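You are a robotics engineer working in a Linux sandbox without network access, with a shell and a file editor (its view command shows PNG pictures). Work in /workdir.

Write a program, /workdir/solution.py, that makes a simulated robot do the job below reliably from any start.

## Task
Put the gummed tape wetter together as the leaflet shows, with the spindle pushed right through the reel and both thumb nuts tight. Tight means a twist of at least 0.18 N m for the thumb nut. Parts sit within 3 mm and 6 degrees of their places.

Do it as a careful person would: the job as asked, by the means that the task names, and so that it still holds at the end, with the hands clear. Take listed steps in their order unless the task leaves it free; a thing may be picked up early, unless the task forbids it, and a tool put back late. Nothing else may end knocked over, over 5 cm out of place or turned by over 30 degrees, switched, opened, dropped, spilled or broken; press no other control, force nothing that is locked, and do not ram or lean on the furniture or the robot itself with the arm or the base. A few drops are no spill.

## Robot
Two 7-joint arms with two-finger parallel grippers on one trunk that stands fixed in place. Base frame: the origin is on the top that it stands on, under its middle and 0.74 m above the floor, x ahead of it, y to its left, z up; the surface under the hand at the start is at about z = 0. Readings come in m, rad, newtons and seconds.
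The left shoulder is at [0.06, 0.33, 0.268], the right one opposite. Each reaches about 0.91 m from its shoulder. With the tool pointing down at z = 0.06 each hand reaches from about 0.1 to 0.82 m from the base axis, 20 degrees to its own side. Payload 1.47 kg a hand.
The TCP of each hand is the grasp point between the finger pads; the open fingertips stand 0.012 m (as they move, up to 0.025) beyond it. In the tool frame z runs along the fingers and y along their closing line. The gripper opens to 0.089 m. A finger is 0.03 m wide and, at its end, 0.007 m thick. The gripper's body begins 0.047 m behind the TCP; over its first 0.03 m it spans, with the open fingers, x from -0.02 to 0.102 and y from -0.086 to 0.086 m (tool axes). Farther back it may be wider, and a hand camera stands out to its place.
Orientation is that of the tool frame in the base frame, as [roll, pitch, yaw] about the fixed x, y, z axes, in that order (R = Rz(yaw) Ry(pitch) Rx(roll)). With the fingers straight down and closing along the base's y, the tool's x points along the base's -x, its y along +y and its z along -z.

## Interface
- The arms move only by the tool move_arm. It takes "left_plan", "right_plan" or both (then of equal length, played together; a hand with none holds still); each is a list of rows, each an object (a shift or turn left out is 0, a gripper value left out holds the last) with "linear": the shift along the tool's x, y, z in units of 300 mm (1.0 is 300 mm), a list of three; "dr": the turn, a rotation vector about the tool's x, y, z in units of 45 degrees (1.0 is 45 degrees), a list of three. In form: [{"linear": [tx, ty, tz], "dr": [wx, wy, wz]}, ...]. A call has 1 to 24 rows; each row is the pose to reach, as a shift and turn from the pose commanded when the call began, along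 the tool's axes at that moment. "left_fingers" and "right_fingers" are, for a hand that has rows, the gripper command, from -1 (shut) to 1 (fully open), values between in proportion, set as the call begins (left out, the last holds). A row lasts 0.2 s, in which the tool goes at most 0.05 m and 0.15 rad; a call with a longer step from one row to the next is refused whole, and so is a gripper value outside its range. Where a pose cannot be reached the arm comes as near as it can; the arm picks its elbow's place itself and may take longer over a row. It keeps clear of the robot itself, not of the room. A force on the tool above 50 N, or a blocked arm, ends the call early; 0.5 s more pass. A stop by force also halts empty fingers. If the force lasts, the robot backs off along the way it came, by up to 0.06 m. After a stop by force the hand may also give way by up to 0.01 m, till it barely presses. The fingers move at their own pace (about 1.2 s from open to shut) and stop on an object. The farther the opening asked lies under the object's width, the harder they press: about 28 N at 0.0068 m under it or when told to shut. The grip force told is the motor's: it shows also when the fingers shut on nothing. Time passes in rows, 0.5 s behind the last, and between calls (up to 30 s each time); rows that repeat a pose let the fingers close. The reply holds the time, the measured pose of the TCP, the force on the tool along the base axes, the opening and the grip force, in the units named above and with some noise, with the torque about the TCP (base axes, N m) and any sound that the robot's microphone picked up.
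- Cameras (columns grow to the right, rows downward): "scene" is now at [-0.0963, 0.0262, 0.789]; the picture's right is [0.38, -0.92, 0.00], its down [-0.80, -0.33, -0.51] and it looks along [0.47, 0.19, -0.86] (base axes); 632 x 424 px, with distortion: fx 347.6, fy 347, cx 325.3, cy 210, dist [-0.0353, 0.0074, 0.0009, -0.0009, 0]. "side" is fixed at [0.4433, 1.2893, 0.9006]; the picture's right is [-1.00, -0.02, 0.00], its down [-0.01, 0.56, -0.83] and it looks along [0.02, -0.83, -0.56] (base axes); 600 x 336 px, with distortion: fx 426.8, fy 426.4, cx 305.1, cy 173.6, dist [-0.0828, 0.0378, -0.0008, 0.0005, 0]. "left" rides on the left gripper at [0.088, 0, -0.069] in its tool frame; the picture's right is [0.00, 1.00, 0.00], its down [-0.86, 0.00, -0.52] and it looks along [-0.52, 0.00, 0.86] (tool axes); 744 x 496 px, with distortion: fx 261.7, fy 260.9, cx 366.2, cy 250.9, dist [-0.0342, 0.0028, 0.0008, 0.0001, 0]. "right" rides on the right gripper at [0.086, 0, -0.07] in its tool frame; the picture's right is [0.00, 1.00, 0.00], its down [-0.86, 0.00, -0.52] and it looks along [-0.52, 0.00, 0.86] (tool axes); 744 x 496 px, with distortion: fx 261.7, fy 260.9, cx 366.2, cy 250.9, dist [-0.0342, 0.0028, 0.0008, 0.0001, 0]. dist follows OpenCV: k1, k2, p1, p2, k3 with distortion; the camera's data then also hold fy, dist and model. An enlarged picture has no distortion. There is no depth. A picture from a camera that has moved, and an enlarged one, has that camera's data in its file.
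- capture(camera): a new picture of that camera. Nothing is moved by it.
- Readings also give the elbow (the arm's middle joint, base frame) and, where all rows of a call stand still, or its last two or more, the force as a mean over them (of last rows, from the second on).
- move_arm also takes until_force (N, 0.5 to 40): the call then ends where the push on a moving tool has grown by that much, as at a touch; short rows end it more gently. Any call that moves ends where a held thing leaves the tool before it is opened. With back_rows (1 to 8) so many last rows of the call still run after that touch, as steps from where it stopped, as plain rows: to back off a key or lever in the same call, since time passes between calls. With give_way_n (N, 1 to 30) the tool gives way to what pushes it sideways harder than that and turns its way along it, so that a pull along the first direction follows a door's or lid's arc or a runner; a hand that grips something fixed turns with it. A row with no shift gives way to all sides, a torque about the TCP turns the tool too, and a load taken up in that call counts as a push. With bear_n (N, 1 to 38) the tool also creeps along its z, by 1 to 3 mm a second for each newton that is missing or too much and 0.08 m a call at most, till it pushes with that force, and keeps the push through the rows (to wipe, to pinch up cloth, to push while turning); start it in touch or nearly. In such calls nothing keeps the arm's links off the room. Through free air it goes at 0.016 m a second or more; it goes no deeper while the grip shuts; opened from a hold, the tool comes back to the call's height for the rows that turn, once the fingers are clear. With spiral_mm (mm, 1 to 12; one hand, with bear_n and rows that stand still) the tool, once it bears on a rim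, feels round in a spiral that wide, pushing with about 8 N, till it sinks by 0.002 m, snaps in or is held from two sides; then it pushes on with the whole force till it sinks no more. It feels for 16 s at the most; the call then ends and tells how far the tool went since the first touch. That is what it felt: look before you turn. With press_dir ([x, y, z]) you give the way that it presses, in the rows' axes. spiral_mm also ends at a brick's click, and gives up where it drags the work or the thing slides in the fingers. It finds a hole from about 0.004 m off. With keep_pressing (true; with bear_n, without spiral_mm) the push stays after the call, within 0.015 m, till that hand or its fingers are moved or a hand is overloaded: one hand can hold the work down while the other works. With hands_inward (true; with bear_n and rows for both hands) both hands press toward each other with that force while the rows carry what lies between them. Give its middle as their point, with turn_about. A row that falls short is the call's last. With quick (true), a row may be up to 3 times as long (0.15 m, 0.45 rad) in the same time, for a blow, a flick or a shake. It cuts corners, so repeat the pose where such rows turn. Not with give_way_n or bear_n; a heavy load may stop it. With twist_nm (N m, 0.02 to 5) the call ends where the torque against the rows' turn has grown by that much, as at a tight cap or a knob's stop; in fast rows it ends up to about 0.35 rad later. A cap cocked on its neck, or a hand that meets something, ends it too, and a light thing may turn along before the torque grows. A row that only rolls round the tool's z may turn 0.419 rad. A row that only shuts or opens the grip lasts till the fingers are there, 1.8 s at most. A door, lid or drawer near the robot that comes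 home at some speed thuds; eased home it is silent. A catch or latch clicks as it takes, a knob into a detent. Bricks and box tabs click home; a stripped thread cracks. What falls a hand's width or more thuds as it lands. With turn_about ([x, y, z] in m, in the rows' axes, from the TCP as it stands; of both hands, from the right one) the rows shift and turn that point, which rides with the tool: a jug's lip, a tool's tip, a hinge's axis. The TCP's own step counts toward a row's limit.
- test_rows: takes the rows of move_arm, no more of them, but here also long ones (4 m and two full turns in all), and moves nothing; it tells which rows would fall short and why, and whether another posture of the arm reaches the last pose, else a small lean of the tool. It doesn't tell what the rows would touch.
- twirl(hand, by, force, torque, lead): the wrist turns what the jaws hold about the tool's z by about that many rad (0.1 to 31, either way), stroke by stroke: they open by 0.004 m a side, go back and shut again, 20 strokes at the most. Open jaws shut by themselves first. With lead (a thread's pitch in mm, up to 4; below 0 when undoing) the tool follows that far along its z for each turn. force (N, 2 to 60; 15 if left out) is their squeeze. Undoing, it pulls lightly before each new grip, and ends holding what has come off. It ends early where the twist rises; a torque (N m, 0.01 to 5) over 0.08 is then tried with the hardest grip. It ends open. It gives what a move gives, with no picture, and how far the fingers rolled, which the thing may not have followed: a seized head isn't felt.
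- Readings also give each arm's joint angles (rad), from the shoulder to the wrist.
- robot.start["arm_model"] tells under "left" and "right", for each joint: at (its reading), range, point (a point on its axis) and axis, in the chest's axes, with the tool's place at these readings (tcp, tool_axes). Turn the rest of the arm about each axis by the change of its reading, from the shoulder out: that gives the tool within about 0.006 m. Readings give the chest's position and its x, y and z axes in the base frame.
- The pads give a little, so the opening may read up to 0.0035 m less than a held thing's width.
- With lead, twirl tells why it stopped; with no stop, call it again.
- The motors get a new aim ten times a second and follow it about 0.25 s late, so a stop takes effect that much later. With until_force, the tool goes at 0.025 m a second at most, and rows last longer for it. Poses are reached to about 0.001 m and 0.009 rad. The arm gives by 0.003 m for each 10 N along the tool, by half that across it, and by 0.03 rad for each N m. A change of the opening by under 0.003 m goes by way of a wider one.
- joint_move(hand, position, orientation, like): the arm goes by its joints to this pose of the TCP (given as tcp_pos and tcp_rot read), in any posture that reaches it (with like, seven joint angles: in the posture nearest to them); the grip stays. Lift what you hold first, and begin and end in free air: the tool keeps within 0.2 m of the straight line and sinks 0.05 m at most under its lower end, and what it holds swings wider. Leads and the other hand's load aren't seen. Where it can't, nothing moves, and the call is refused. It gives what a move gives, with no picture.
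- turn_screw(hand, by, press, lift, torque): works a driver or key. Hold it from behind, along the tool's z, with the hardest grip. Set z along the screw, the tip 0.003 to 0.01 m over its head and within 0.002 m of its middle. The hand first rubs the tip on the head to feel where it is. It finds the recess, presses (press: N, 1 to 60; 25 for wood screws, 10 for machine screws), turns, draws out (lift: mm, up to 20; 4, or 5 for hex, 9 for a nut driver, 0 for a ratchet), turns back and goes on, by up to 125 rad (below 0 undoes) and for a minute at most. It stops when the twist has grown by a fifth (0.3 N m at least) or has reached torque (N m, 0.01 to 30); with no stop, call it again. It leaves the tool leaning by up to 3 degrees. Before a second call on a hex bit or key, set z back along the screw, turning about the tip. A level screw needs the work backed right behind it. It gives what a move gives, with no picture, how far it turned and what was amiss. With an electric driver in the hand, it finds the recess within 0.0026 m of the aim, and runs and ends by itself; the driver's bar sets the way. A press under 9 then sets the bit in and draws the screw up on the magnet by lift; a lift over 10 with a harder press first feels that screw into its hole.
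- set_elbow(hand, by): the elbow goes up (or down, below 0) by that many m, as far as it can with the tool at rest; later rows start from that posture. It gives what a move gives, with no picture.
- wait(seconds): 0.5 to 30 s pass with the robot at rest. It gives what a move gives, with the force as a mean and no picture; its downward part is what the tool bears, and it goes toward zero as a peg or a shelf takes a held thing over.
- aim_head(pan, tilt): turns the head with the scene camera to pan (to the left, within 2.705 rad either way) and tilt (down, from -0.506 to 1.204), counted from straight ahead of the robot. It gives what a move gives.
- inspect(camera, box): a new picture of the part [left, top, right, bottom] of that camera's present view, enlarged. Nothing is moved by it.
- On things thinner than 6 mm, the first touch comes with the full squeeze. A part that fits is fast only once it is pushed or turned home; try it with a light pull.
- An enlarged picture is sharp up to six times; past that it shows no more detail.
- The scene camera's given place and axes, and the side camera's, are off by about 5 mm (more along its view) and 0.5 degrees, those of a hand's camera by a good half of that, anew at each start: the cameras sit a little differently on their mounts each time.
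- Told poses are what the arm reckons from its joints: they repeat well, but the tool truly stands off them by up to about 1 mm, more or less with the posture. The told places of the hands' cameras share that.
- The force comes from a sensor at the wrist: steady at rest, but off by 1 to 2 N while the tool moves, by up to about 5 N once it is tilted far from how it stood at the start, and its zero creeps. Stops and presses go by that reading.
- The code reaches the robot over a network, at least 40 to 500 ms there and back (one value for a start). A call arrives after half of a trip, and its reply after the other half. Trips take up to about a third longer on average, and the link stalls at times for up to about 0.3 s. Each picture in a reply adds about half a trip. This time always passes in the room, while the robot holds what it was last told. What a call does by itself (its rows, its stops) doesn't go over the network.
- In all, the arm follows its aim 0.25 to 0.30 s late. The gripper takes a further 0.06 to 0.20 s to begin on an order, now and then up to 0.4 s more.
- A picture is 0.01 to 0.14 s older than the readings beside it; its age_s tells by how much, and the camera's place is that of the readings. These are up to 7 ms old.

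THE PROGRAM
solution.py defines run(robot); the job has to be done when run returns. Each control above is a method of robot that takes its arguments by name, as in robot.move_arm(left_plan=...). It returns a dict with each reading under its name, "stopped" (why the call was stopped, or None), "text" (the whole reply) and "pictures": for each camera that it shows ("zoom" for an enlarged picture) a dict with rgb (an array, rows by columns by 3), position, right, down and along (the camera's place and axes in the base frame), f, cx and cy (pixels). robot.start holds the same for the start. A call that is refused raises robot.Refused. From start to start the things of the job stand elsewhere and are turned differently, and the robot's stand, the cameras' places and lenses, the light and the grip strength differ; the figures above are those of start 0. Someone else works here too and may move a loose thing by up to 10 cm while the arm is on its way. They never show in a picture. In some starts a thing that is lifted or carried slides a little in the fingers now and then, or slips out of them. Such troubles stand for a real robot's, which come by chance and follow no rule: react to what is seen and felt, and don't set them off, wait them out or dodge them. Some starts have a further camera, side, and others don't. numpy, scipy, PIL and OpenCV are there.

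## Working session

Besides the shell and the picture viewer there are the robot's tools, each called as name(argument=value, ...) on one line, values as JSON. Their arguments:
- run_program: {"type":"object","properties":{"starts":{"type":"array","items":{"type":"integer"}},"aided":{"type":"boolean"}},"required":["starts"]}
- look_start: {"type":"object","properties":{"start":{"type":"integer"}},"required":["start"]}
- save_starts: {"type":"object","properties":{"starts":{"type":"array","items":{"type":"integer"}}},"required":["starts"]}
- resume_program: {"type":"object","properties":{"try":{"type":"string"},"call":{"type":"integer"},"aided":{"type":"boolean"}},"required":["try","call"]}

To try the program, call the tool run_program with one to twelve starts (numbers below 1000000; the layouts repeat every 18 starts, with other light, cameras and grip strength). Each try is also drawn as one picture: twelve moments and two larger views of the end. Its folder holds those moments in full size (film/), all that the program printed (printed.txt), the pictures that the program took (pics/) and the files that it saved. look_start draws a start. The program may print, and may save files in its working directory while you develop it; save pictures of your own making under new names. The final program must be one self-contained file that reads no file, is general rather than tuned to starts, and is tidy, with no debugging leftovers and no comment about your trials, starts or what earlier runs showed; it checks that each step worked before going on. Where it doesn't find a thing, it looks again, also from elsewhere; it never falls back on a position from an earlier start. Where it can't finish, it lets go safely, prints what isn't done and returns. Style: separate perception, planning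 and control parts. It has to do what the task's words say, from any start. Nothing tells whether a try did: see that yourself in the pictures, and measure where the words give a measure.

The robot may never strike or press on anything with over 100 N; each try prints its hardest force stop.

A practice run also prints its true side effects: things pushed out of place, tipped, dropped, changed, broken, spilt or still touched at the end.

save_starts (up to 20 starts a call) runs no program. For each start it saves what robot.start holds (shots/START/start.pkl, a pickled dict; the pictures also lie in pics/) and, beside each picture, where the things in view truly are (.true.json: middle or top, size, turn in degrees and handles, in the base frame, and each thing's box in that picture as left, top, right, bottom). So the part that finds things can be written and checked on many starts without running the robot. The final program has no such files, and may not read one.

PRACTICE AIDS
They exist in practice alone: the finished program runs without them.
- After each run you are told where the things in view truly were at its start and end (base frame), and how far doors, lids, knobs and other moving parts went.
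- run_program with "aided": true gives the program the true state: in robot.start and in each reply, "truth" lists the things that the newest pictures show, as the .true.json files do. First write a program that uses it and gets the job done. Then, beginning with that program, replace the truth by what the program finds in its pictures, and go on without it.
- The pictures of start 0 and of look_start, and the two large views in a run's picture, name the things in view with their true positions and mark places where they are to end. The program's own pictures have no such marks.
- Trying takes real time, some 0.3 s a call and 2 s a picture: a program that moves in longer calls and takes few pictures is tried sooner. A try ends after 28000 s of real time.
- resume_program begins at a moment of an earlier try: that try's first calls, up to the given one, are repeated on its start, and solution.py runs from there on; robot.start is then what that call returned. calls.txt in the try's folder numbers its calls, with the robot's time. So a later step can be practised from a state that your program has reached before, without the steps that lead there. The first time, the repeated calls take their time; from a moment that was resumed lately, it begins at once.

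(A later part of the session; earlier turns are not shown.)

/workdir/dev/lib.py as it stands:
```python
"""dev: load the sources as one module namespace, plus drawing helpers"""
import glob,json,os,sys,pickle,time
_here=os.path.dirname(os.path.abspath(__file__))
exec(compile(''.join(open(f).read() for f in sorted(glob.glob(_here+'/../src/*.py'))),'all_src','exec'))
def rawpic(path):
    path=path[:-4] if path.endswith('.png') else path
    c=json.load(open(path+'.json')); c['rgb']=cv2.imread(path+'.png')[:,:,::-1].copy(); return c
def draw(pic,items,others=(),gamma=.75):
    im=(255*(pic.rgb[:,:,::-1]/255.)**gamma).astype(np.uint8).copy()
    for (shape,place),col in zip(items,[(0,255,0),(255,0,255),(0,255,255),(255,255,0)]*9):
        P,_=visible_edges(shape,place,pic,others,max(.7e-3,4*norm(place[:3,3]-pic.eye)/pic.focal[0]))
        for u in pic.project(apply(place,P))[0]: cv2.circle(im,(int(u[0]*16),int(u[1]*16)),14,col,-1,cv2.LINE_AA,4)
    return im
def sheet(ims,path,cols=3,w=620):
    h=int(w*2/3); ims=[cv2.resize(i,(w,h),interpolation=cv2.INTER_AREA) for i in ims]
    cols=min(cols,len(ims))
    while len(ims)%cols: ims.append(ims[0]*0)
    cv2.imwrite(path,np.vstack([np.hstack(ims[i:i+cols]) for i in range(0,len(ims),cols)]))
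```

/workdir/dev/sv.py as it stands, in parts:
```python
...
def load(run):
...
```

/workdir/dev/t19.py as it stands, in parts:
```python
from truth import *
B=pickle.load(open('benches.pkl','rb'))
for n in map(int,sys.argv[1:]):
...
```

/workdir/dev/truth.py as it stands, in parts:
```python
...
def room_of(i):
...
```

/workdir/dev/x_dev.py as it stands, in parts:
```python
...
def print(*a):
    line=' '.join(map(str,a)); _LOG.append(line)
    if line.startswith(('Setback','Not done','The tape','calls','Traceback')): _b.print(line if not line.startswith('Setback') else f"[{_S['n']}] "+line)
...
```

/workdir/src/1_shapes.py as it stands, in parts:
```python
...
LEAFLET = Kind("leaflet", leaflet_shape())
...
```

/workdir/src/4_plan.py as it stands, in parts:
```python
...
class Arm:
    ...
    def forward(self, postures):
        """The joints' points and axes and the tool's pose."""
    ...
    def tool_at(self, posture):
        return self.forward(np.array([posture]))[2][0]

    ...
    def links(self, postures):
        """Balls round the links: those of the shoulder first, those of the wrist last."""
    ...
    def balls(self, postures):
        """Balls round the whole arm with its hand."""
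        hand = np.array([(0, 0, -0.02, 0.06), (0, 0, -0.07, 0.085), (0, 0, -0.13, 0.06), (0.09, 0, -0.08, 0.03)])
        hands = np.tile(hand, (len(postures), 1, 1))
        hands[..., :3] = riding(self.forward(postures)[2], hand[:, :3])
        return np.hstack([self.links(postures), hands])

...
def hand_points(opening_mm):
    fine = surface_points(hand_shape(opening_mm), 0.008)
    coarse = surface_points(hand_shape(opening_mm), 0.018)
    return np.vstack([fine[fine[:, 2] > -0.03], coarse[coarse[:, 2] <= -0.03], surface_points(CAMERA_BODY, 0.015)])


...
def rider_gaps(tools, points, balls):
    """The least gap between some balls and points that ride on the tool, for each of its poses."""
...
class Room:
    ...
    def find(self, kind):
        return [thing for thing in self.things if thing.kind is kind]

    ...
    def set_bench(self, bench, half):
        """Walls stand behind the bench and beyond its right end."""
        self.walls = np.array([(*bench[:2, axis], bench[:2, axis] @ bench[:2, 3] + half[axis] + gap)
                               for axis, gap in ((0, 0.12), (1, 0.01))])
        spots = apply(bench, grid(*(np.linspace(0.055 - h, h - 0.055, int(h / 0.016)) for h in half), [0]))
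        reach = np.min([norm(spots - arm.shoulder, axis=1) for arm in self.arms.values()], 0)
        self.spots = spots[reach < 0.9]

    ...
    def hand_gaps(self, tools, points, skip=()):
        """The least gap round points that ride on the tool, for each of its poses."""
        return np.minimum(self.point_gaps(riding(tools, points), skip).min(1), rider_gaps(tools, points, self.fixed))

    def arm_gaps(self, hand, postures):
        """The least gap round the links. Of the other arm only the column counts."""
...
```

View /workdir/tmp/m.jpg

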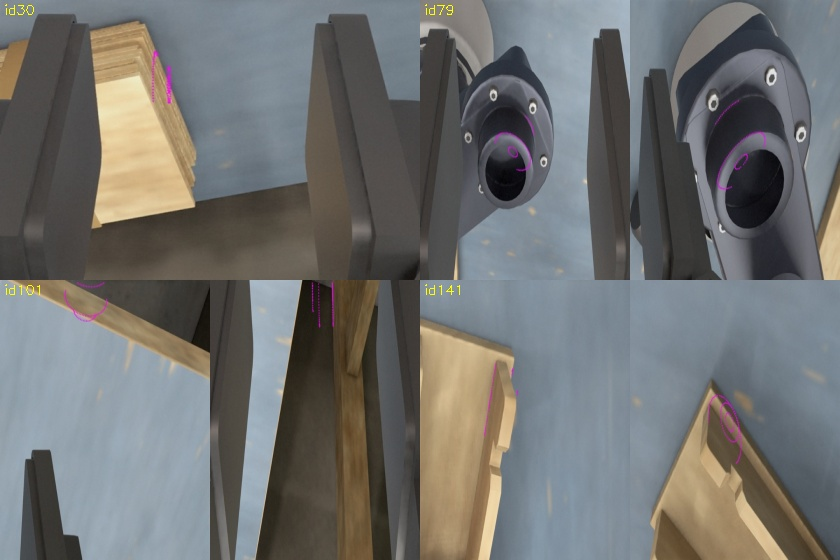

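```bash
cd /workdir/dev; cat > t22.py <<'EOF'
from truth import *
B=pickle.load(open('benches.pkl','rb'))
room=room_of(3); room.set_bench(*B[3]); print(room.walls)
L=room.find(LEAFLET)[0].place; print('leaflet wall',L[:2,1],L[:2,1]@L[:2,3])
J=[eval(l) for l in open('../runs/029_start3/jm.txt')]
arm=room.arms['left']
for i,j in enumerate(J):
    if j['hand']=='left' and abs(np.array(j['got'])-j['to']).max()>.08:
        a,b=np.array(j['left']),np.array(j['to']); print(i,a,b,np.array(j['got']))
        path=np.linspace(a,b,9); tools=arm.forward(path)[2]
        print(' tools',tools[[0,4,8],:3,3].round(2).tolist(),'got',arm.tool_at(j['got'])[:3,3])
        print(' hand gaps',room.hand_gaps(tools,hand_points(29)),'\n arm',room.arm_gaps('left',path))
        g=np.array([j['got']]); t=arm.forward(g)[2]; print(' at stop',room.hand_gaps(t,hand_points(29)),room.arm_gaps('left',g),'to own links',rider_gaps(t,hand_points(29),arm.links(g)[0,:9]), 'other',rider_gaps(t,hand_points(29),room.arms['right'].balls(np.array([j['right']]))[0]))
        print(' own links on path',np.array([rider_gaps(tools[k:k+1],hand_points(29),arm.links(path[k:k+1])[0,:9])[0] for k in range(9)]))
EOF
OMP_NUM_THREADS=1 python t22.py | cut -c1-200; sed -n 1312,1317p ../runs/029_start3/log.txt | cut -c1-120; grep -E "^(1292|1293|1444) " ../runs/029_start3/calls.txt | cut -c1-300; ls ../shots/3/pics
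```

```text
[[ 0.695 -0.719  1.198]
 [ 0.719  0.695  0.541]]
leaflet wall [0.731 0.682] 0.4223186203816963
114 [-1.457 -1.108 -0.044  2.927 -0.042  1.321 -1.464] [-2.853 -0.989  0.     2.885  0.     1.245 -2.33 ] [-2.765 -0.991 -0.082  2.885 -0.07   1.248 -2.269]
 tools [[0.07, 0.52, 0.19], [-0.05, 0.49, 0.19], [-0.14, 0.39, 0.19]] got [-0.141  0.389  0.19 ]
 hand gaps [0.037 0.054 0.06  0.06  0.06  0.06  0.06  0.06  0.06 ] 
 arm [0.043 0.06  0.06  0.06  0.06  0.06  0.06  0.06  0.06 ]
 at stop [0.06] [0.06] to own links [0.063] other [0.495]
 own links on path [0.063 0.062 0.061 0.06  0.072 0.076 0.072 0.065 0.058]
115 [-2.765 -0.991 -0.082  2.885 -0.07   1.248 -2.269] [-2.853 -0.973  0.     2.937  0.     1.178 -2.33 ] [-2.761 -0.976 -0.094  2.936 -0.082  1.182 -2.255]
 tools [[-0.14, 0.39, 0.19], [-0.14, 0.39, 0.18], [-0.14, 0.39, 0.17]] got [-0.141  0.389  0.17 ]
 hand gaps [0.06 0.06 0.06 0.06 0.06 0.06 0.06 0.06 0.06] 
 arm [0.06 0.06 0.06 0.06 0.06 0.06 0.06 0.06 0.06]
 at stop [0.06] [0.06] to own links [0.064] other [0.497]
 own links on path [0.063 0.063 0.062 0.061 0.061 0.06  0.06  0.059 0.058]
175 [-1.785 -0.464 -0.047  2.295 -0.019  1.306  0.623] [-0.011 -1.297 -0.522  2.022 -0.728  2.225  1.703] [-0.367 -1.107 -0.555  2.065 -0.597  2.005  1.436]
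 tools [[-0.03, 0.66, 0.29], [0.05, 0.58, 0.42], [0.0, 0.59, 0.41]] got [0.003 0.586 0.411]
 hand gaps [0.039 0.022 0.019 0.028 0.043 0.06  0.06  0.06  0.06 ] 
 arm [0.06  0.039 0.036 0.046 0.06  0.06  0.06  0.06  0.06 ]
 at stop [0.06] [0.06] to own links [0.121] other [0.691]
 own links on path [0.185 0.174 0.164 0.156 0.152 0.143 0.123 0.102 0.08 ]
189 [ 0.476 -1.03  -0.185  2.047 -0.386  2.037 -0.356] [ 0.257 -1.28  -0.382  1.638 -0.8    2.621  0.248] [-0.253 -1.051 -0.553  1.726 -0.653  2.286 -0.18 ]
 tools [[0.21, 0.41, 0.47], [0.1, 0.52, 0.5], [-0.06, 0.57, 0.48]] got [-0.056  0.573  0.476]
 hand gaps [0.046 0.042 0.032 0.022 0.018 0.021 0.031 0.049 0.06 ] 
 arm [0.06 0.06 0.06 0.06 0.06 0.06 0.06 0.06 0.06]
 at stop [0.06] [0.06] to own links [0.099] other [0.564]
 own links on path [0.134 0.127 0.116 0.104 0.092 0.08  0.067 0.085 0.072]
197 [-1.499 -1.025 -0.017  2.955 -0.012  1.215  1.112] [-2.128 -0.221  0.     1.88   0.     1.482 -1.496] [-2.025 -0.223 -0.091  1.881 -0.017  1.48  -1.478]
 tools [[0.07, 0.53, 0.17], [-0.02, 0.62, 0.29], [-0.16, 0.68, 0.37]] got [-0.158  0.679  0.366]
 hand gaps [0.056 0.053 0.05  0.052 0.036 0.029 0.032 0.047 0.06 ] 
 arm [0.06 0.06 0.06 0.06 0.06 0.06 0.06 0.06 0.06]
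 at stop [0.06] [0.06] to own links [0.187] other [0.685]
 own links on path [0.074 0.097 0.079 0.112 0.144 0.175 0.204 0.197 0.186]
300 [-2.918 -0.976 -0.052  2.88  -0.045  1.234  0.208] [-2.977 -0.954  0.     2.929  0.     1.167  0.164] [-2.875 -0.958 -0.098  2.927 -0.087  1.173  0.243]
 tools [[-0.15, 0.37, 0.19], [-0.15, 0.37, 0.18], [-0.15, 0.36, 0.17]] got [-0.149  0.365  0.17 ]
 hand gaps [0.06 0.06 0.06 0.06 0.06 0.06 0.06 0.06 0.06] 
 arm [0.06  0.06  0.059 0.058 0.056 0.055 0.054 0.053 0.052]
 at stop [0.06] [0.06] to own links [0.091] other [0.427]
 own links on path [0.091 0.091 0.091 0.091 0.091 0.091 0.091 0.091 0.091]
458 [-2.724 -0.883 -0.113  2.84  -0.096  1.182 -0.66 ] [-2.919 -1.187  0.     2.95   0.     1.378 -2.396] [-2.826 -1.196 -0.077  2.951 -0.075  1.382 -2.314]
 tools [[-0.16, 0.4, 0.19], [-0.13, 0.38, 0.19], [-0.11, 0.37, 0.19]] got [-0.111  0.368  0.191]
 hand gaps [0.06  0.06  0.06  0.06  0.06  0.06  0.056 0.048 0.035] 
 arm [0.06  0.06  0.06  0.06  0.06  0.06  0.054 0.045 0.037]
 at stop [0.035] [0.059] to own links [0.025] other [0.472]
 own links on path [0.065 0.096 0.09  0.081 0.072 0.061 0.063 0.044 0.019]
459 [-2.826 -1.196 -0.077  2.951 -0.075  1.382 -2.314] [-2.919 -1.187  0.     3.007  0.     1.321 -2.396] [-2.834 -1.192 -0.079  3.009 -0.079  1.323 -2.318]
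 tools [[-0.11, 0.37, 0.19], [-0.11, 0.37, 0.18], [-0.11, 0.37, 0.17]] got [-0.111  0.368  0.17 ]
 hand gaps [0.035 0.035 0.035 0.035 0.035 0.035 0.035 0.035 0.035] 
 arm [0.059 0.056 0.053 0.05  0.047 0.045 0.042 0.039 0.037]
 at stop [0.035] [0.047] to own links [0.024] other [0.476]
 own links on path [0.025 0.024 0.023 0.023 0.022 0.021 0.021 0.02  0.019]
479 [ 0.461 -0.934  0.     2.721 -0.002  1.356 -0.644] [ 1.77  -0.938  0.     2.722  0.     1.357  2.499] [ 1.684 -0.941  0.061  2.723  0.052  1.358  2.438]
 tools [[0.26, 0.23, 0.24], [0.16, 0.13, 0.24], [0.02, 0.11, 0.24]] got [0.017 0.112 0.24 ]
 hand gaps [0.06  0.06  0.06  0.06  0.06  0.06  0.06  0.06  0.053] 
 arm [0.06  0.06  0.06  0.06  0.06  0.06  0.054 0.033 0.017]
 at stop [0.053] [0.027] to own links [0.068] other [0.209]
 own links on path [0.107 0.063 0.066 0.065 0.061 0.095 0.092 0.081 0.072]
505 [ 1.607 -0.827 -0.002  2.471 -0.003  1.499 -2.74 ] [-0.309 -1.205 -0.202  2.011  0.019  2.036  2.681] [-1.478 -1.019 -0.096  1.963  0.342  2.227  1.758]
 tools [[0.05, 0.09, 0.31], [0.22, 0.23, 0.42], [0.13, 0.4, 0.5]] got [0.126 0.398 0.498]
 hand gaps [0.057 0.06  0.06  0.06  0.06  0.06  0.054 0.06  0.06 ] 
 arm [0.051 0.06  0.06  0.06  0.06  0.06  0.06  0.06  0.06 ]
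 at stop [0.06] [0.059] to own links [0.079] other [0.333]
 own links on path [0.088 0.071 0.091 0.107 0.116 0.116 0.112 0.108 0.089]
514 [-1.904 -0.761 -0.01   1.948 -0.003  1.948  2.625] [-1.332 -1.126  0.548  1.606  0.8    2.426  2.505] [-0.688 -0.771  0.649  1.686  0.496  2.061  2.978]
 tools [[-0.01, 0.52, 0.47], [0.22, 0.4, 0.52], [0.29, 0.14, 0.48]] got [0.289 0.138 0.481]
 hand gaps [0.06  0.06  0.06  0.051 0.05  0.06  0.06  0.06  0.06 ] 
 arm [0.06  0.06  0.06  0.06  0.06  0.06  0.06  0.06  0.052]
 at stop [0.06] [0.06] to own links [0.082] other [0.263]
 own links on path [0.103 0.094 0.085 0.076 0.067 0.096 0.086 0.076 0.067]
562 [ 0.632 -0.895 -0.002  2.503 -0.003  1.534 -1.159] [ 1.062 -0.897  0.     2.504  0.     1.534  2.765] [ 0.981 -0.899  0.051  2.505  0.037  1.536  2.714]
 tools [[0.24, 0.2, 0.31], [0.21, 0.16, 0.31], [0.17, 0.13, 0.31]] got [0.17  0.134 0.31 ]
 hand gaps [0.06 0.06 0.06 0.06 0.06 0.06 0.06 0.06 0.06] 
 arm [0.06 0.06 0.06 0.06 0.06 0.06 0.06 0.06 0.06]
 at stop [0.06] [0.06] to own links [0.075] other [0.211]
 own links on path [0.071 0.079 0.084 0.083 0.077 0.068 0.069 0.089 0.079]
585 [ 1.229 -1.094  0.028  2.548  0.024  1.684  1.037] [ 1.681 -0.832  0.     2.675  0.     1.299  2.898] [ 1.593 -0.831  0.066  2.674  0.052  1.3    2.841]
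 tools [[0.11, 0.16, 0.32], [0.08, 0.12, 0.28], [0.03, 0.09, 0.24]] got [0.034 0.086 0.239]
 hand gaps [0.06  0.06  0.06  0.06  0.06  0.06  0.06  0.058 0.044] 
 arm [0.06  0.06  0.06  0.054 0.05  0.046 0.044 0.043 0.043]
 at stop [0.044] [0.055] to own links [0.076] other [0.076]
 own links on path [0.08  0.081 0.082 0.082 0.082 0.081 0.081 0.081 0.075]
613 [ 1.204 -0.785  0.105  2.477  0.072  1.443  2.574] [ 2.598 -0.771  0.     2.473  0.     1.44   2.598] [ 2.478 -0.778  0.082  2.475  0.058  1.438  2.531]
 tools [[0.12, 0.08, 0.3], [-0.04, 0.09, 0.3], [-0.16, 0.2, 0.3]] got [-0.162  0.195  0.3  ]
 hand gaps [0.06  0.06  0.049 0.026 0.022 0.025 0.055 0.06  0.06 ] 
 arm [0.06  0.06  0.06  0.045 0.035 0.038 0.038 0.039 0.037]
 at stop [0.06] [0.034] to own links [0.065] other [0.184]
 own links on path [0.063 0.064 0.064 0.064 0.064 0.065 0.065 0.065 0.065]
615 [ 2.564 -0.707  0.03   2.813  0.023  1.037  2.578] [ 2.562 -0.734  0.03   2.768  0.023  1.109  2.577] [ 2.477 -0.74   0.106  2.77   0.082  1.108  2.522]
 tools [[-0.16, 0.2, 0.17], [-0.16, 0.19, 0.18], [-0.16, 0.2, 0.19]] got [-0.162  0.194  0.19 ]
 hand gaps [0.06 0.06 0.06 0.06 0.06 0.06 0.06 0.06 0.06] 
 arm [0.052 0.051 0.05  0.049 0.049 0.048 0.047 0.046 0.045]
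 at stop [0.06] [0.042] to own links [0.096] other [0.208]
 own links on path [0.099 0.099 0.099 0.099 0.099 0.099 0.099 0.099 0.099]
656 [ 2.48  -0.712  0.066  2.667  0.047  1.189 -1.148] [ 2.633 -0.715  0.     2.671  0.     1.186  1.062] [ 2.553 -0.714  0.066  2.67   0.049  1.185  1.018]
 tools [[-0.17, 0.18, 0.22], [-0.17, 0.19, 0.22], [-0.18, 0.2, 0.22]] got [-0.176  0.198  0.22 ]
 hand gaps [0.06 0.06 0.06 0.06 0.06 0.06 0.06 0.06 0.06] 
 arm [0.051 0.051 0.05  0.05  0.05  0.05  0.05  0.051 0.051]
 at stop [0.06] [0.049] to own links [0.09] other [0.057]
 own links on path [0.086 0.093 0.099 0.102 0.103 0.102 0.099 0.095 0.09 ]
667 [ 0.452 -0.653 -0.007  1.819 -0.002  1.979 -1.789] [0.914 0.016 0.    1.786 0.    1.339 1.584] [ 0.785  0.021  0.133  1.78  -0.005  1.344  1.587]
 tools [[0.26, 0.23, 0.49], [0.35, 0.1, 0.42], [0.36, -0.05, 0.31]] got [ 0.355 -0.055  0.31 ]
 hand gaps [0.06 0.06 0.06 0.06 0.06 0.06 0.06 0.06 0.06] 
 arm [0.06 0.06 0.06 0.06 0.06 0.06 0.06 0.06 0.06]
 at stop [0.06] [0.06] to own links [0.198] other [0.243]
 own links on path [0.116 0.138 0.159 0.176 0.188 0.196 0.2   0.2   0.199]
712 [-1.908 -0.744 -0.009  2.101 -0.009  1.782  2.351] [-1.332 -1.126  0.548  1.606  0.8    2.426  2.505] [-1.517 -0.75   0.213  1.963  0.148  1.885  2.562]
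 tools [[-0.02, 0.55, 0.42], [0.22, 0.43, 0.5], [0.29, 0.14, 0.48]] got [0.171 0.531 0.46 ]
 hand gaps [0.06  0.06  0.049 0.033 0.032 0.047 0.06  0.06  0.06 ] 
 arm [0.06  0.06  0.06  0.052 0.052 0.06  0.06  0.06  0.052]
 at stop [-0.008] [0.006] to own links [0.113] other [0.472]
 own links on path [0.122 0.119 0.107 0.095 0.082 0.069 0.094 0.08  0.067]
730 [ 0.363 -0.927  0.003  2.243  0.     1.826  2.759] [0.961 0.015 0.    1.788 0.    1.339 1.357] [ 0.831  0.014  0.131  1.787 -0.002  1.339  1.354]
 tools [[0.23, 0.26, 0.4], [0.32, 0.12, 0.39], [0.34, -0.07, 0.31]] got [ 0.337 -0.067  0.311]
 hand gaps [0.06 0.06 0.06 0.06 0.06 0.06 0.06 0.06 0.06] 
 arm [0.06 0.06 0.06 0.06 0.06 0.06 0.06 0.06 0.06]
 at stop [0.06] [0.06] to own links [0.204] other [0.221]
 own links on path [0.07  0.097 0.125 0.151 0.162 0.173 0.184 0.194 0.203]
750 [-2.227 -1.267  0.028  2.798  0.028  1.609 -0.646] [-2.187 -0.651  0.     2.335  0.     1.457 -0.99 ] [-2.103 -0.651 -0.061  2.334 -0.037  1.459 -0.948]
 tools [[-0.03, 0.45, 0.25], [-0.06, 0.5, 0.3], [-0.11, 0.57, 0.32]] got [-0.108  0.566  0.324]
 hand gaps [0.038 0.052 0.06  0.06  0.06  0.06  0.06  0.06  0.06 ] 
 arm [0.06 0.06 0.06 0.06 0.06 0.06 0.06 0.06 0.06]
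 at stop [0.06] [0.06] to own links [0.138] other [0.445]
 own links on path [0.042 0.056 0.072 0.087 0.061 0.079 0.098 0.118 0.138]
753 [ 0.302 -0.958  0.021  2.328  0.024  1.758  1.805] [ 1.703 -0.875  0.     2.162  0.     1.854  2.242] [ 1.597 -0.874  0.047  2.161  0.037  1.857  2.173]
 tools [[0.24, 0.26, 0.38], [0.16, 0.17, 0.4], [0.03, 0.14, 0.42]] got [0.034 0.139 0.419]
 hand gaps [0.06 0.06 0.06 0.06 0.06 0.06 0.06 0.06 0.06] 
 arm [0.06  0.06  0.06  0.06  0.06  0.06  0.06  0.05  0.034]
 at stop [0.06] [0.047] to own links [0.095] other [0.109]
 own links on path [0.068 0.071 0.074 0.078 0.081 0.085 0.088 0.092 0.095]
764 [ 2.85  -0.712  0.023  2.442  0.017  1.415  1.293] [ 2.882 -0.641  0.     2.775  0.     1.007  1.311] [ 2.794 -0.639  0.084  2.772  0.061  1.011  1.258]
 tools [[-0.2, 0.26, 0.3], [-0.21, 0.26, 0.23], [-0.2, 0.26, 0.17]] got [-0.205  0.259  0.17 ]
 hand gaps [0.06 0.06 0.06 0.06 0.06 0.06 0.06 0.06 0.06] 
 arm [0.054 0.056 0.059 0.06  0.06  0.06  0.06  0.06  0.06 ]
 at stop [0.06] [0.06] to own links [0.087] other [0.067]
 own links on path [0.107 0.105 0.102 0.099 0.097 0.094 0.091 0.089 0.086]
767 [ 2.899 -0.667  0.061  2.73   0.038  1.075 -1.262] [ 2.962 -0.636  0.     2.772  0.     1.005 -1.227] [ 2.852 -0.639  0.108  2.772  0.072  1.005 -1.286]
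 tools [[-0.21, 0.28, 0.19], [-0.21, 0.28, 0.18], [-0.21, 0.28, 0.17]] got [-0.211  0.28   0.17 ]
 hand gaps [0.06 0.06 0.06 0.06 0.06 0.06 0.06 0.06 0.06] 
 arm [0.06 0.06 0.06 0.06 0.06 0.06 0.06 0.06 0.06]
 at stop [0.06] [0.06] to own links [0.084] other [0.14]
 own links on path [0.086 0.087 0.087 0.088 0.088 0.089 0.089 0.089 0.089]
772 [ 2.688 -0.777  0.051  2.791  0.038  1.122 -0.963] [ 2.66  -0.809  0.     2.807  0.     1.144  1.612] [ 2.58  -0.808  0.073  2.806  0.058  1.143  1.559]
 tools [[-0.17, 0.23, 0.19], [-0.16, 0.22, 0.19], [-0.16, 0.22, 0.19]] got [-0.157  0.217  0.19 ]
 hand gaps [0.06 0.06 0.06 0.06 0.06 0.06 0.06 0.06 0.06] 
 arm [0.034 0.033 0.033 0.032 0.031 0.031 0.03  0.029 0.029]
 at stop [0.06] [0.026] to own links [0.11] other [0.062]
 own links on path [0.071 0.077 0.079 0.079 0.077 0.072 0.066 0.07  0.062]
773 [ 2.58  -0.808  0.073  2.806  0.058  1.143  1.559] [ 2.66  -0.784  0.     2.854  0.     1.072  1.612] [ 2.573 -0.787  0.084  2.854  0.066  1.075  1.552]
 tools [[-0.16, 0.22, 0.19], [-0.16, 0.22, 0.18], [-0.16, 0.22, 0.17]] got [-0.156  0.217  0.17 ]
 hand gaps [0.06 0.06 0.06 0.06 0.06 0.06 0.06 0.06 0.06] 
 arm [0.026 0.027 0.028 0.029 0.03  0.031 0.032 0.033 0.034]
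 at stop [0.06] [0.03] to own links [0.112] other [0.067]
 own links on path [0.11  0.111 0.112 0.113 0.06  0.061 0.061 0.062 0.062]
782 [-1.951 -0.213  0.     2.124  0.002  1.232  2.717] [-2.128 -0.003  0.     1.793  0.     1.352  2.693] [-2.011 -0.005 -0.117  1.794  0.     1.351  2.697]
 tools [[-0.09, 0.71, 0.28], [-0.14, 0.73, 0.3], [-0.19, 0.74, 0.32]] got [-0.193  0.736  0.316]
 hand gaps [0.048 0.053 0.059 0.06  0.06  0.06  0.06  0.06  0.06 ] 
 arm [0.058 0.06  0.06  0.06  0.06  0.06  0.06  0.06  0.06 ]
 at stop [0.06] [0.06] to own links [0.177] other [0.527]
 own links on path [0.189 0.187 0.186 0.184 0.183 0.182 0.18  0.179 0.177]
783 [-2.011 -0.005 -0.117  1.794  0.     1.351  2.697] [-2.128 -0.003  0.     1.793  0.     1.352  2.693] [-2.011 -0.005 -0.117  1.794  0.002  1.351  2.697]
 tools [[-0.19, 0.74, 0.32], [-0.19, 0.74, 0.32], [-0.19, 0.74, 0.32]] got [-0.193  0.736  0.316]
 hand gaps [0.06 0.06 0.06 0.06 0.06 0.06 0.06 0.06 0.06] 
 arm [0.06 0.06 0.06 0.06 0.06 0.06 0.06 0.06 0.06]
 at stop [0.06] [0.06] to own links [0.177] other [0.527]
 own links on path [0.177 0.177 0.177 0.177 0.177 0.177 0.177 0.177 0.177]
787 [-0.073 -1.005 -0.003  2.546 -0.003  1.6   -2.379] [0.86  0.078 0.    1.973 0.    1.091 1.564] [ 0.744  0.079  0.12   1.974 -0.01   1.089  1.569]
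 tools [[0.26, 0.35, 0.31], [0.38, 0.2, 0.31], [0.38, -0.04, 0.22]] got [ 0.38  -0.042  0.219]
 hand gaps [0.057 0.049 0.043 0.05  0.041 0.054 0.06  0.06  0.06 ] 
 arm [0.06 0.06 0.06 0.06 0.06 0.06 0.06 0.06 0.06]
 at stop [0.06] [0.06] to own links [0.219] other [0.262]
 own links on path [0.086 0.062 0.106 0.15  0.19  0.225 0.226 0.224 0.219]
791 [-0.901 -1.506 -0.801  2.862 -0.806  1.703 -2.796] [-1.925 -0.194  0.     1.796  0.     1.539  0.641] [-1.841 -0.188 -0.073  1.789 -0.014  1.545  0.653]
 tools [[-0.02, 0.52, 0.17], [-0.09, 0.55, 0.34], [-0.08, 0.72, 0.39]] got [-0.084  0.721  0.385]
 hand gaps [0.034 0.038 0.06  0.06  0.06  0.06  0.06  0.06  0.035] 
 arm [0.043 0.019 0.035 0.043 0.06  0.06  0.06  0.06  0.05 ]
 at stop [0.035] [0.05] to own links [0.196] other [0.598]
 own links on path [0.04  0.044 0.074 0.065 0.112 0.16  0.197 0.199 0.197]
792 [-1.841 -0.188 -0.073  1.789 -0.014  1.545  0.653] [-2.178 -0.034  0.     1.589  0.     1.587  0.748] [-1.937 -0.031 -0.236  1.585 -0.009  1.592  0.754]
 tools [[-0.08, 0.72, 0.39], [-0.14, 0.72, 0.39], [-0.2, 0.71, 0.4]] got [-0.203  0.707  0.398]
< truncated lines 180-203 >
...-0.16, 0.72, 0.27], [-0.2, 0.74, 0.29], [-0.23, 0.75, 0.31]] got [-0.235  0.745  0.31 ]
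 hand gaps [0.056 0.057 0.058 0.06  0.06  0.06  0.06  0.06  0.06 ] 
 arm [0.06 0.06 0.06 0.06 0.06 0.06 0.06 0.06 0.06]
 at stop [0.06] [0.06] to own links [0.205] other [0.573]
 own links on path [0.225 0.223 0.221 0.218 0.216 0.213 0.211 0.208 0.205]
809 [-2.047 -0.843  0.003  2.054  0.009  1.934  1.325] [-2.082 -0.018  0.     1.684  0.     1.475  1.206] [-1.972 -0.024 -0.11   1.689  0.     1.471  1.204]
 tools [[-0.02, 0.5, 0.45], [-0.09, 0.62, 0.43], [-0.17, 0.74, 0.36]] got [-0.171  0.741  0.361]
 hand gaps [0.06 0.06 0.06 0.06 0.06 0.06 0.06 0.06 0.06] 
 arm [0.06 0.06 0.06 0.06 0.06 0.06 0.06 0.06 0.06]
 at stop [0.06] [0.06] to own links [0.194] other [0.561]
 own links on path [0.128 0.143 0.151 0.159 0.166 0.174 0.181 0.187 0.194]
810 [-1.972 -0.024 -0.11   1.689  0.     1.471  1.204] [-2.127  0.155  0.     1.223  0.     1.764  1.465] [-1.983  0.152 -0.171  1.229  0.028  1.759  1.449]
 tools [[-0.17, 0.74, 0.36], [-0.19, 0.75, 0.4], [-0.2, 0.75, 0.44]] got [-0.201  0.749  0.445]
 hand gaps [0.06 0.06 0.06 0.06 0.06 0.06 0.06 0.06 0.06] 
 arm [0.06 0.06 0.06 0.06 0.06 0.06 0.06 0.06 0.06]
 at stop [0.06] [0.06] to own links [0.155] other [0.581]
 own links on path [0.194 0.19  0.185 0.18  0.175 0.17  0.165 0.16  0.154]
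812 [-2.096  0.251 -0.073  0.941  0.019  1.95   2.574] [-2.642  0.693  1.455  0.827 -0.8    2.056  2.899] [-2.635  0.646  1.349  0.838 -0.71   2.023  2.868]
 tools [[-0.21, 0.74, 0.49], [-0.17, 0.8, 0.43], [-0.17, 0.81, 0.45]] got [-0.173  0.814  0.45 ]
 hand gaps [0.06  0.06  0.055 0.036 0.022 0.015 0.014 0.022 0.037] 
 arm [0.06  0.06  0.055 0.039 0.03  0.028 0.031 0.039 0.055]
 at stop [0.037] [0.055] to own links [0.089] other [0.64]
 own links on path [0.103 0.101 0.098 0.096 0.093 0.091 0.088 0.086 0.083]
820 [ 0.672 -0.028 -0.04   1.836 -0.003  1.333 -2.763] [ 0.147 -1.039 -0.195  1.854 -0.4    2.246 -0.854] [ 0.187 -0.305 -0.003  1.871 -0.01   1.574 -2.468]
 tools [[0.44, 0.05, 0.31], [0.36, 0.3, 0.47], [0.12, 0.46, 0.51]] got [0.435 0.263 0.396]
 hand gaps [0.06  0.06  0.059 0.039 0.025 0.021 0.025 0.041 0.06 ] 
 arm [0.06  0.06  0.06  0.056 0.045 0.044 0.054 0.06  0.06 ]
 at stop [-0.014] [0.002] to own links [0.155] other [0.44]
 own links on path [0.178 0.169 0.16  0.151 0.142 0.132 0.122 0.111 0.097]
826 [-1.958 -0.194  0.03   1.794  0.003  1.541  0.641] [-2.178 -0.034  0.     1.589  0.     1.587  0.748] [-2.046 -0.037 -0.127  1.59  -0.002  1.587  0.752]
 tools [[-0.08, 0.72, 0.39], [-0.14, 0.72, 0.39], [-0.2, 0.71, 0.4]] got [-0.201  0.708  0.399]
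 hand gaps [0.035 0.046 0.056 0.06  0.06  0.06  0.06  0.06  0.06 ] 
 arm [0.049 0.056 0.06  0.06  0.06  0.06  0.06  0.06  0.06 ]
 at stop [0.06] [0.06] to own links [0.19] other [0.543]
 own links on path [0.197 0.196 0.195 0.194 0.194 0.193 0.192 0.191 0.19 ]
827 [-2.046 -0.037 -0.127  1.59  -0.002  1.587  0.752] [-2.178 -0.034  0.     1.589  0.     1.587  0.748] [-2.046 -0.037 -0.129  1.59  -0.002  1.587  0.75 ]
 tools [[-0.2, 0.71, 0.4], [-0.2, 0.71, 0.4], [-0.2, 0.71, 0.4]] got [-0.202  0.707  0.399]
 hand gaps [0.06 0.06 0.06 0.06 0.06 0.06 0.06 0.06 0.06] 
 arm [0.06 0.06 0.06 0.06 0.06 0.06 0.06 0.06 0.06]
 at stop [0.06] [0.06] to own links [0.19] other [0.543]
 own links on path [0.19 0.19 0.19 0.19 0.19 0.19 0.19 0.19 0.19]
828 [-2.046 -0.037 -0.129  1.59  -0.002  1.587  0.75 ] [-2.186  0.103  0.     1.682  0.     1.356 -1.19 ] [-2.005  0.106 -0.194  1.681  0.024  1.358 -1.206]
 tools [[-0.2, 0.71, 0.4], [-0.22, 0.73, 0.36], [-0.23, 0.75, 0.31]] got [-0.234  0.746  0.31 ]
 hand gaps [0.06 0.06 0.06 0.06 0.06 0.06 0.06 0.06 0.06] 
 arm [0.06 0.06 0.06 0.06 0.06 0.06 0.06 0.06 0.06]
 at stop [0.06] [0.06] to own links [0.205] other [0.574]
 own links on path [0.19  0.197 0.202 0.205 0.208 0.209 0.208 0.207 0.205]
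829 [-2.005  0.106 -0.194  1.681  0.024  1.358 -1.206] [-2.186  0.103  0.     1.682  0.     1.356 -1.19 ] [-2.005  0.106 -0.194  1.681  0.024  1.358 -1.204]
 tools [[-0.23, 0.75, 0.31], [-0.23, 0.75, 0.31], [-0.23, 0.75, 0.31]] got [-0.234  0.746  0.31 ]
 hand gaps [0.06 0.06 0.06 0.06 0.06 0.06 0.06 0.06 0.06] 
 arm [0.06 0.06 0.06 0.06 0.06 0.06 0.06 0.06 0.06]
 at stop [0.06] [0.06] to own links [0.205] other [0.574]
 own links on path [0.205 0.205 0.205 0.205 0.205 0.205 0.205 0.205 0.205]
836 [-1.946 -0.977 -0.01   2.527 -0.01   1.59   1.836] [-2.186  0.103  0.     1.682  0.     1.356 -1.19 ] [-2.079  0.106 -0.115  1.679  0.016  1.36  -1.201]
 tools [[-0.02, 0.52, 0.31], [-0.11, 0.63, 0.35], [-0.23, 0.75, 0.31]] got [-0.234  0.746  0.31 ]
 hand gaps [0.06 0.06 0.06 0.06 0.06 0.06 0.06 0.06 0.06] 
 arm [0.06 0.06 0.06 0.06 0.06 0.06 0.06 0.06 0.06]
 at stop [0.06] [0.06] to own links [0.205] other [0.574]
 own links on path [0.087 0.083 0.128 0.171 0.207 0.211 0.212 0.21  0.205]
843 [-1.557 -0.672 -0.147  2.108 -0.145  1.686 -1.442] [-2.186  0.103  0.     1.682  0.     1.356 -1.19 ] [-2.032  0.106 -0.166  1.679  0.023  1.361 -1.208]
 tools [[-0.02, 0.59, 0.4], [-0.1, 0.69, 0.38], [-0.23, 0.75, 0.31]] got [-0.234  0.746  0.31 ]
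 hand gaps [0.032 0.022 0.016 0.014 0.018 0.026 0.039 0.056 0.06 ] 
 arm [0.06 0.06 0.06 0.06 0.06 0.06 0.06 0.06 0.06]
 at stop [0.06] [0.06] to own links [0.204] other [0.574]
 own links on path [0.151 0.17  0.176 0.181 0.186 0.191 0.196 0.201 0.205]
863 [ 0.759 -1.18   0.374  2.646  0.403  1.595  0.915] [ 1.617 -0.84   0.     2.736  0.     1.246  2.773] [ 1.536 -0.838  0.066  2.733  0.054  1.25   2.717]
 tools [[0.08, 0.12, 0.28], [0.08, 0.11, 0.26], [0.05, 0.09, 0.22]] got [0.049 0.088 0.22 ]
 hand gaps [0.06  0.06  0.06  0.06  0.06  0.06  0.06  0.06  0.053] 
 arm [0.06  0.06  0.06  0.06  0.06  0.06  0.06  0.055 0.048]
 at stop [0.053] [0.06] to own links [0.073] other [0.247]
 own links on path [0.056 0.06  0.063 0.065 0.068 0.071 0.074 0.078 0.073]
912 [-1.396 -1.131 -0.028  2.991 -0.028  1.281  0.169] [-1.868 -1.054  0.     2.548  0.     1.648 -2.324] [-1.763 -1.059 -0.056  2.548 -0.049  1.649 -2.253]
 tools [[0.09, 0.51, 0.17], [0.04, 0.52, 0.24], [0.01, 0.5, 0.32]] got [0.006 0.504 0.315]
 hand gaps [0.033 0.024 0.022 0.029 0.036 0.05  0.06  0.06  0.06 ] 
 arm [0.035 0.041 0.049 0.059 0.06  0.06  0.06  0.06  0.06 ]
 at stop [0.06] [0.06] to own links [0.086] other [0.446]
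 own links on path [0.062 0.064 0.069 0.068 0.065 0.065 0.069 0.078 0.082]
939 [ 0.593 -0.604  0.033  2.1    0.019  1.644  2.056] [ 1.706 -0.837  0.     2.477  0.     1.502  2.865] [ 1.609 -0.838  0.066  2.478  0.045  1.501  2.813]
 tools [[0.29, 0.16, 0.39], [0.16, 0.09, 0.35], [0.03, 0.09, 0.31]] got [0.027 0.091 0.309]
 hand gaps [0.06  0.06  0.06  0.06  0.06  0.06  0.06  0.06  0.056] 
 arm [0.06  0.06  0.06  0.06  0.06  0.06  0.06  0.058 0.04 ]
 at stop [0.056] [0.053] to own links [0.084] other [0.22]
 own links on path [0.15  0.137 0.124 0.112 0.099 0.087 0.075 0.063 0.089]
943 [ 0.391 -0.838  0.003  2.478  0.003  1.499  1.292] [ 0.125 -1.366 -0.391  1.751 -0.8    2.595 -2.216] [-0.281 -1.187 -0.539  1.82  -0.703  2.314 -2.56 ]
 tools [[0.28, 0.24, 0.31], [0.18, 0.44, 0.45], [-0.09, 0.56, 0.45]] got [-0.085  0.557  0.449]
 hand gaps [0.06  0.036 0.026 0.034 0.046 0.054 0.06  0.06  0.06 ] 
 arm [0.06 0.06 0.06 0.06 0.06 0.06 0.06 0.06 0.06]
 at stop [0.06] [0.06] to own links [0.085] other [0.529]
 own links on path [0.082 0.094 0.103 0.109 0.113 0.107 0.074 0.074 0.07 ]
1007 [-2.018 -0.77  -0.003  2.546 -0.003  1.36   2.304] [-1.44  -1.03   0.     2.462  0.     1.71  -2.624] [-1.337 -1.035 -0.051  2.463 -0.044  1.712 -2.555]
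 tools [[-0.05, 0.57, 0.27], [0.02, 0.55, 0.31], [0.08, 0.51, 0.34]] got [0.083 0.508 0.341]
 hand gaps [0.06  0.06  0.06  0.06  0.05  0.021 0.026 0.06  0.06 ] 
 arm [0.06  0.06  0.06  0.06  0.06  0.06  0.06  0.06  0.058]
 at stop [0.06] [0.051] to own links [0.096] other [0.564]
 own links on path [0.063 0.073 0.083 0.087 0.083 0.072 0.089 0.069 0.094]
1017 [ 0.819 -0.841  0.026  2.478  0.021  1.504  1.066] [ 1.3   -0.843  0.     2.48   0.     1.505  2.668] [ 1.215 -0.843  0.058  2.478  0.038  1.506  2.62 ]
 tools [[0.22, 0.15, 0.31], [0.17, 0.12, 0.31], [0.12, 0.1, 0.31]] got [0.124 0.099 0.31 ]
 hand gaps [0.06 0.06 0.06 0.06 0.06 0.06 0.06 0.06 0.06] 
 arm [0.06 0.06 0.06 0.06 0.06 0.06 0.06 0.06 0.06]
 at stop [0.06] [0.06] to own links [0.087] other [0.211]
 own links on path [0.085 0.081 0.076 0.071 0.066 0.062 0.069 0.065 0.061]
1086 [-1.637 -1.058 -0.04   2.965 -0.035  1.232 -1.122] [ 0.125 -1.366 -0.391  1.751 -0.8    2.595 -2.216] [-0.283 -1.178 -0.545  1.813 -0.703  2.314 -2.569]
 tools [[0.04, 0.52, 0.17], [0.04, 0.5, 0.39], [-0.09, 0.56, 0.45]] got [-0.086  0.558  0.449]
 hand gaps [0.035 0.031 0.051 0.06  0.06  0.06  0.06  0.06  0.06 ] 
 arm [0.06  0.04  0.037 0.031 0.055 0.06  0.06  0.06  0.06 ]
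 at stop [0.06] [0.06] to own links [0.085] other [0.566]
 own links on path [0.07  0.068 0.072 0.079 0.074 0.07  0.069 0.074 0.07 ]
1094 [ 1.546 -0.829  0.059  2.67   0.045  1.302  2.204] [ 1.478 -1.064  0.     2.701  0.     1.505  2.564] [ 1.389 -1.07   0.056  2.702  0.049  1.504  2.501]
 tools [[0.05, 0.08, 0.24], [0.06, 0.11, 0.25], [0.08, 0.14, 0.26]] got [0.078 0.138 0.264]
 hand gaps [0.054 0.06  0.06  0.06  0.06  0.06  0.06  0.052 0.045] 
 arm [0.06  0.056 0.052 0.048 0.045 0.042 0.039 0.036 0.033]
 at stop [0.045] [0.05] to own links [0.054] other [0.234]
 own links on path [0.093 0.087 0.082 0.076 0.071 0.066 0.06  0.062 0.054]
1101 [ 0.314 -0.829 -0.002  2.672  0.     1.3    0.679] [-1.261 -1.157  0.656  1.964  0.738  2.086 -2.553] [-1.15  -1.084  0.668  1.977  0.684  2.009 -2.473]
 tools [[0.29, 0.25, 0.24], [0.29, 0.27, 0.38], [0.34, 0.21, 0.41]] got [0.34  0.21  0.407]
 hand gaps [0.043 0.042 0.056 0.06  0.06  0.06  0.06  0.06  0.06 ] 
 arm [0.06  0.06  0.06  0.06  0.06  0.057 0.028 0.025 0.043]
 at stop [0.06] [0.04] to own links [0.096] other [0.256]
 own links on path [0.076 0.086 0.087 0.088 0.091 0.097 0.104 0.104 0.083]
1102 [-1.15  -1.084  0.668  1.977  0.684  2.009 -2.473] [-1.617 -1.175  0.325  2.274  0.4    1.921 -2.517] [-1.482 -1.138  0.3    2.279  0.351  1.88  -2.412]
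 tools [[0.34, 0.21, 0.41], [0.3, 0.35, 0.41], [0.21, 0.44, 0.4]] got [0.215 0.435 0.398]
 hand gaps [0.06  0.06  0.051 0.035 0.024 0.019 0.017 0.018 0.023] 
 arm [0.04  0.049 0.052 0.053 0.047 0.042 0.041 0.044 0.051]
 at stop [0.023] [0.051] to own links [0.077] other [0.477]
 own links on path [0.096 0.097 0.094 0.086 0.078 0.071 0.064 0.084 0.076]
1111 [-2.37  -1.105 -0.056  2.923 -0.052  1.321  0.756] [-2.333 -1.17   0.     2.946  0.     1.366 -1.81 ] [-2.25  -1.173 -0.068  2.946 -0.065  1.367 -1.74 ]
 tools [[-0.08, 0.45, 0.19], [-0.07, 0.46, 0.19], [-0.06, 0.46, 0.19]] got [-0.063  0.459  0.19 ]
 hand gaps [0.059 0.06  0.06  0.057 0.058 0.049 0.048 0.046 0.044] 
 arm [0.06 0.06 0.06 0.06 0.06 0.06 0.06 0.06 0.06]
 at stop [0.044] [0.06] to own links [0.051] other [0.552]
 own links on path [0.065 0.066 0.066 0.063 0.064 0.055 0.055 0.053 0.051]
1157 [-2.1   -0.038 -0.075  1.595  0.     1.581  0.75 ] [-2.149  0.253  0.     0.94   0.     1.949  2.582] [-2.072  0.253 -0.106  0.944  0.026  1.946  2.56 ]
 tools [[-0.2, 0.71, 0.4], [-0.21, 0.73, 0.45], [-0.21, 0.74, 0.49]] got [-0.208  0.74   0.489]
 hand gaps [0.06 0.06 0.06 0.06 0.06 0.06 0.06 0.06 0.06] 
 arm [0.06 0.06 0.06 0.06 0.06 0.06 0.06 0.06 0.06]
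 at stop [0.06] [0.06] to own links [0.104] other [0.849]
 own links on path [0.191 0.182 0.172 0.16  0.149 0.137 0.125 0.114 0.103]
1163 [-1.752 -0.841  0.19   1.906  0.188  1.99   0.838] [-1.487 -1.464  0.524  2.038  0.8    2.376 -0.082] [-1.131 -1.248  0.62   2.087  0.696  2.115  0.202]
 tools [[0.13, 0.51, 0.49], [0.25, 0.36, 0.46], [0.3, 0.2, 0.38]] got [0.295 0.197 0.381]
 hand gaps [0.031 0.028 0.031 0.029 0.024 0.028 0.038 0.056 0.06 ] 
 arm [0.056 0.055 0.059 0.06  0.06  0.06  0.052 0.037 0.024]
 at stop [0.06] [0.01] to own links [0.092] other [0.363]
 own links on path [0.137 0.132 0.123 0.111 0.101 0.093 0.087 0.083 0.082]
1175 [-0.695 -1.084  0.003  2.608  0.     1.62  -1.58 ] [-2.139 -0.615  0.     1.82   0.     1.936 -1.953] [-2.025 -0.618 -0.058  1.82  -0.037  1.939 -1.901]
 tools [[0.2, 0.44, 0.3], [0.09, 0.54, 0.4], [-0.07, 0.53, 0.49]] got [-0.071  0.533  0.486]
 hand gaps [0.024 0.018 0.016 0.023 0.037 0.045 0.06  0.06  0.06 ] 
 arm [0.044 0.037 0.037 0.043 0.056 0.06  0.06  0.06  0.06 ]
 at stop [0.06] [0.06] to own links [0.119] other [0.458]
 own links on path [0.072 0.071 0.084 0.078 0.1   0.121 0.132 0.125 0.118]
1179 [-1.962 -0.852 -0.061  2.655 -0.044  1.342 -0.946] [ 0.201 -1.509 -0.55   2.133 -0.8    2.328 -2.346] [-0.044 -1.361 -0.616  2.169 -0.735  2.142 -2.541]
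 tools [[-0.05, 0.54, 0.25], [0.02, 0.52, 0.37], [0.02, 0.59, 0.36]] got [0.016 0.59  0.358]
 hand gaps [0.06  0.06  0.058 0.06  0.06  0.06  0.06  0.06  0.06 ] 
 arm [0.06  0.06  0.052 0.048 0.043 0.06  0.06  0.06  0.06 ]
 at stop [0.06] [0.06] to own links [0.074] other [0.441]
 own links on path [0.068 0.07  0.069 0.072 0.08  0.091 0.063 0.072 0.086]
1186 [ 0.265 -0.695 -0.016  2.231 -0.007  1.599 -1.318] [ 0.21  -1.472 -0.55   2.085 -0.802  2.333 -2.363] [-0.113 -1.278 -0.628  2.133 -0.707  2.089 -2.62 ]
 tools [[0.32, 0.27, 0.37], [0.2, 0.46, 0.43], [0.01, 0.6, 0.37]] got [0.014 0.596 0.37 ]
 hand gaps [0.06  0.045 0.035 0.028 0.026 0.028 0.035 0.045 0.057] 
 arm [0.06  0.06  0.056 0.05  0.048 0.049 0.053 0.06  0.06 ]
 at stop [0.058] [0.06] to own links [0.081] other [0.644]
 own links on path [0.135 0.119 0.106 0.096 0.091 0.09  0.082 0.064 0.085]
1187 [-0.113 -1.278 -0.628  2.133 -0.707  2.089 -2.62 ] [ 0.201 -1.509 -0.55   2.133 -0.8    2.328 -2.346] [-0.129 -1.306 -0.625  2.183 -0.71   2.079 -2.608]
 tools [[0.01, 0.6, 0.37], [0.02, 0.59, 0.37], [0.02, 0.59, 0.36]] got [0.016 0.591 0.359]
 hand gaps [0.058 0.058 0.059 0.06  0.06  0.06  0.06  0.06  0.06 ] 
 arm [0.06 0.06 0.06 0.06 0.06 0.06 0.06 0.06 0.06]
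 at stop [0.06] [0.06] to own links [0.083] other [0.639]
 own links on path [0.081 0.077 0.073 0.069 0.064 0.06  0.095 0.091 0.086]
  [1438] t=5084.2 joint_move left n=0 p=[0.1187, 0.124, 0.2493] w=0.0287 F=[-1.2, -0.3, 0.5] ['stops so far: 1, the hard
  [1439] joint_move REFUSED it found no way there; nothing moved
  JM {'ok': 0, 'hand': 'left', 'to': [0.296, -1.529, 0.757, 2.67, 0.8, 1.868, 2.488], 'left': [0.061, -1.45, 0.663, 2.63
  [1440] t=5087.8 joint_move left n=0 p=[0.1715, 0.1282, 0.3101] w=0.0287 F=[-1.2, 0.0, 0.4] ['stops so far: 1, the hard
  [1442] t=5092.7 joint_move left n=0 p=[0.441, 0.0523, 0.3103] w=0.0287 F=[-1.2, -0.3, 0.5] ['stops so far: 1, the hard
  [1444] t=5100.3 joint_move left n=0 p=[0.4349, 0.2635, 0.3954] w=0.0287 F=[-0.9, -0.4, -0.4] ['stops so far: 2, the ha
1292 3890.4 s joint_move
1293 3895.8 s joint_move
1444 5116.8 s joint_move
000_left.json
000_left.png
000_left.true.json
000_right.json
000_right.png
000_right.true.json
000_scene.json
000_scene.png
000_scene.true.json
000_side.json
000_side.png
000_side.true.json
```

```bash
cd /workdir/dev; cat > t23.py <<'EOF'
from truth import *
room=room_of(3); R=[]
for f in glob.glob('../runs/02[69]_*/jm.txt'):
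    for l in open(f):
        if not l.strip(): continue
        j=eval(l); arm=room.arms[j['hand']]; w=arm.forward(np.array([j['to']]))[0][0,4]
        R.append((norm(w[:2]-arm.shoulder[:2]),abs(np.array(j['got'])-j['to'])[0],f[8:11]=='026'))
R=np.array(R)
for a in (0,.03,.06,.08,.1,.12,.14,.17,.2,.25):
    b={0:.03,.03:.06,.14:.17,.17:.2,.2:.25,.25:1}.get(a,a+.02); m=(R[:,0]>=a)&(R[:,0]<b)
    if m.any(): print(a,b,m.sum(),int(R[m,2].sum()),np.percentile(R[m,1],(50,90,100)).round(2))
EOF
OMP_NUM_THREADS=1 python t23.py
```

```text
0 0.03 2 0 [0.04 0.06 0.07]
0.03 0.06 1 0 [0.03 0.03 0.03]
0.06 0.08 21 0 [0.02 0.06 0.06]
0.08 0.1 38 3 [0.04 0.08 0.1 ]
0.1 0.12000000000000001 135 12 [0.02 0.08 1.17]
0.12 0.13999999999999999 91 5 [0.02 0.06 0.1 ]
0.14 0.17 297 94 [0.02 0.08 0.11]
0.17 0.2 143 35 [0.03 0.07 0.12]
0.2 0.25 122 74 [0.01 0.05 0.36]
0.25 1 1478 768 [0.02 0.13 0.65]
```

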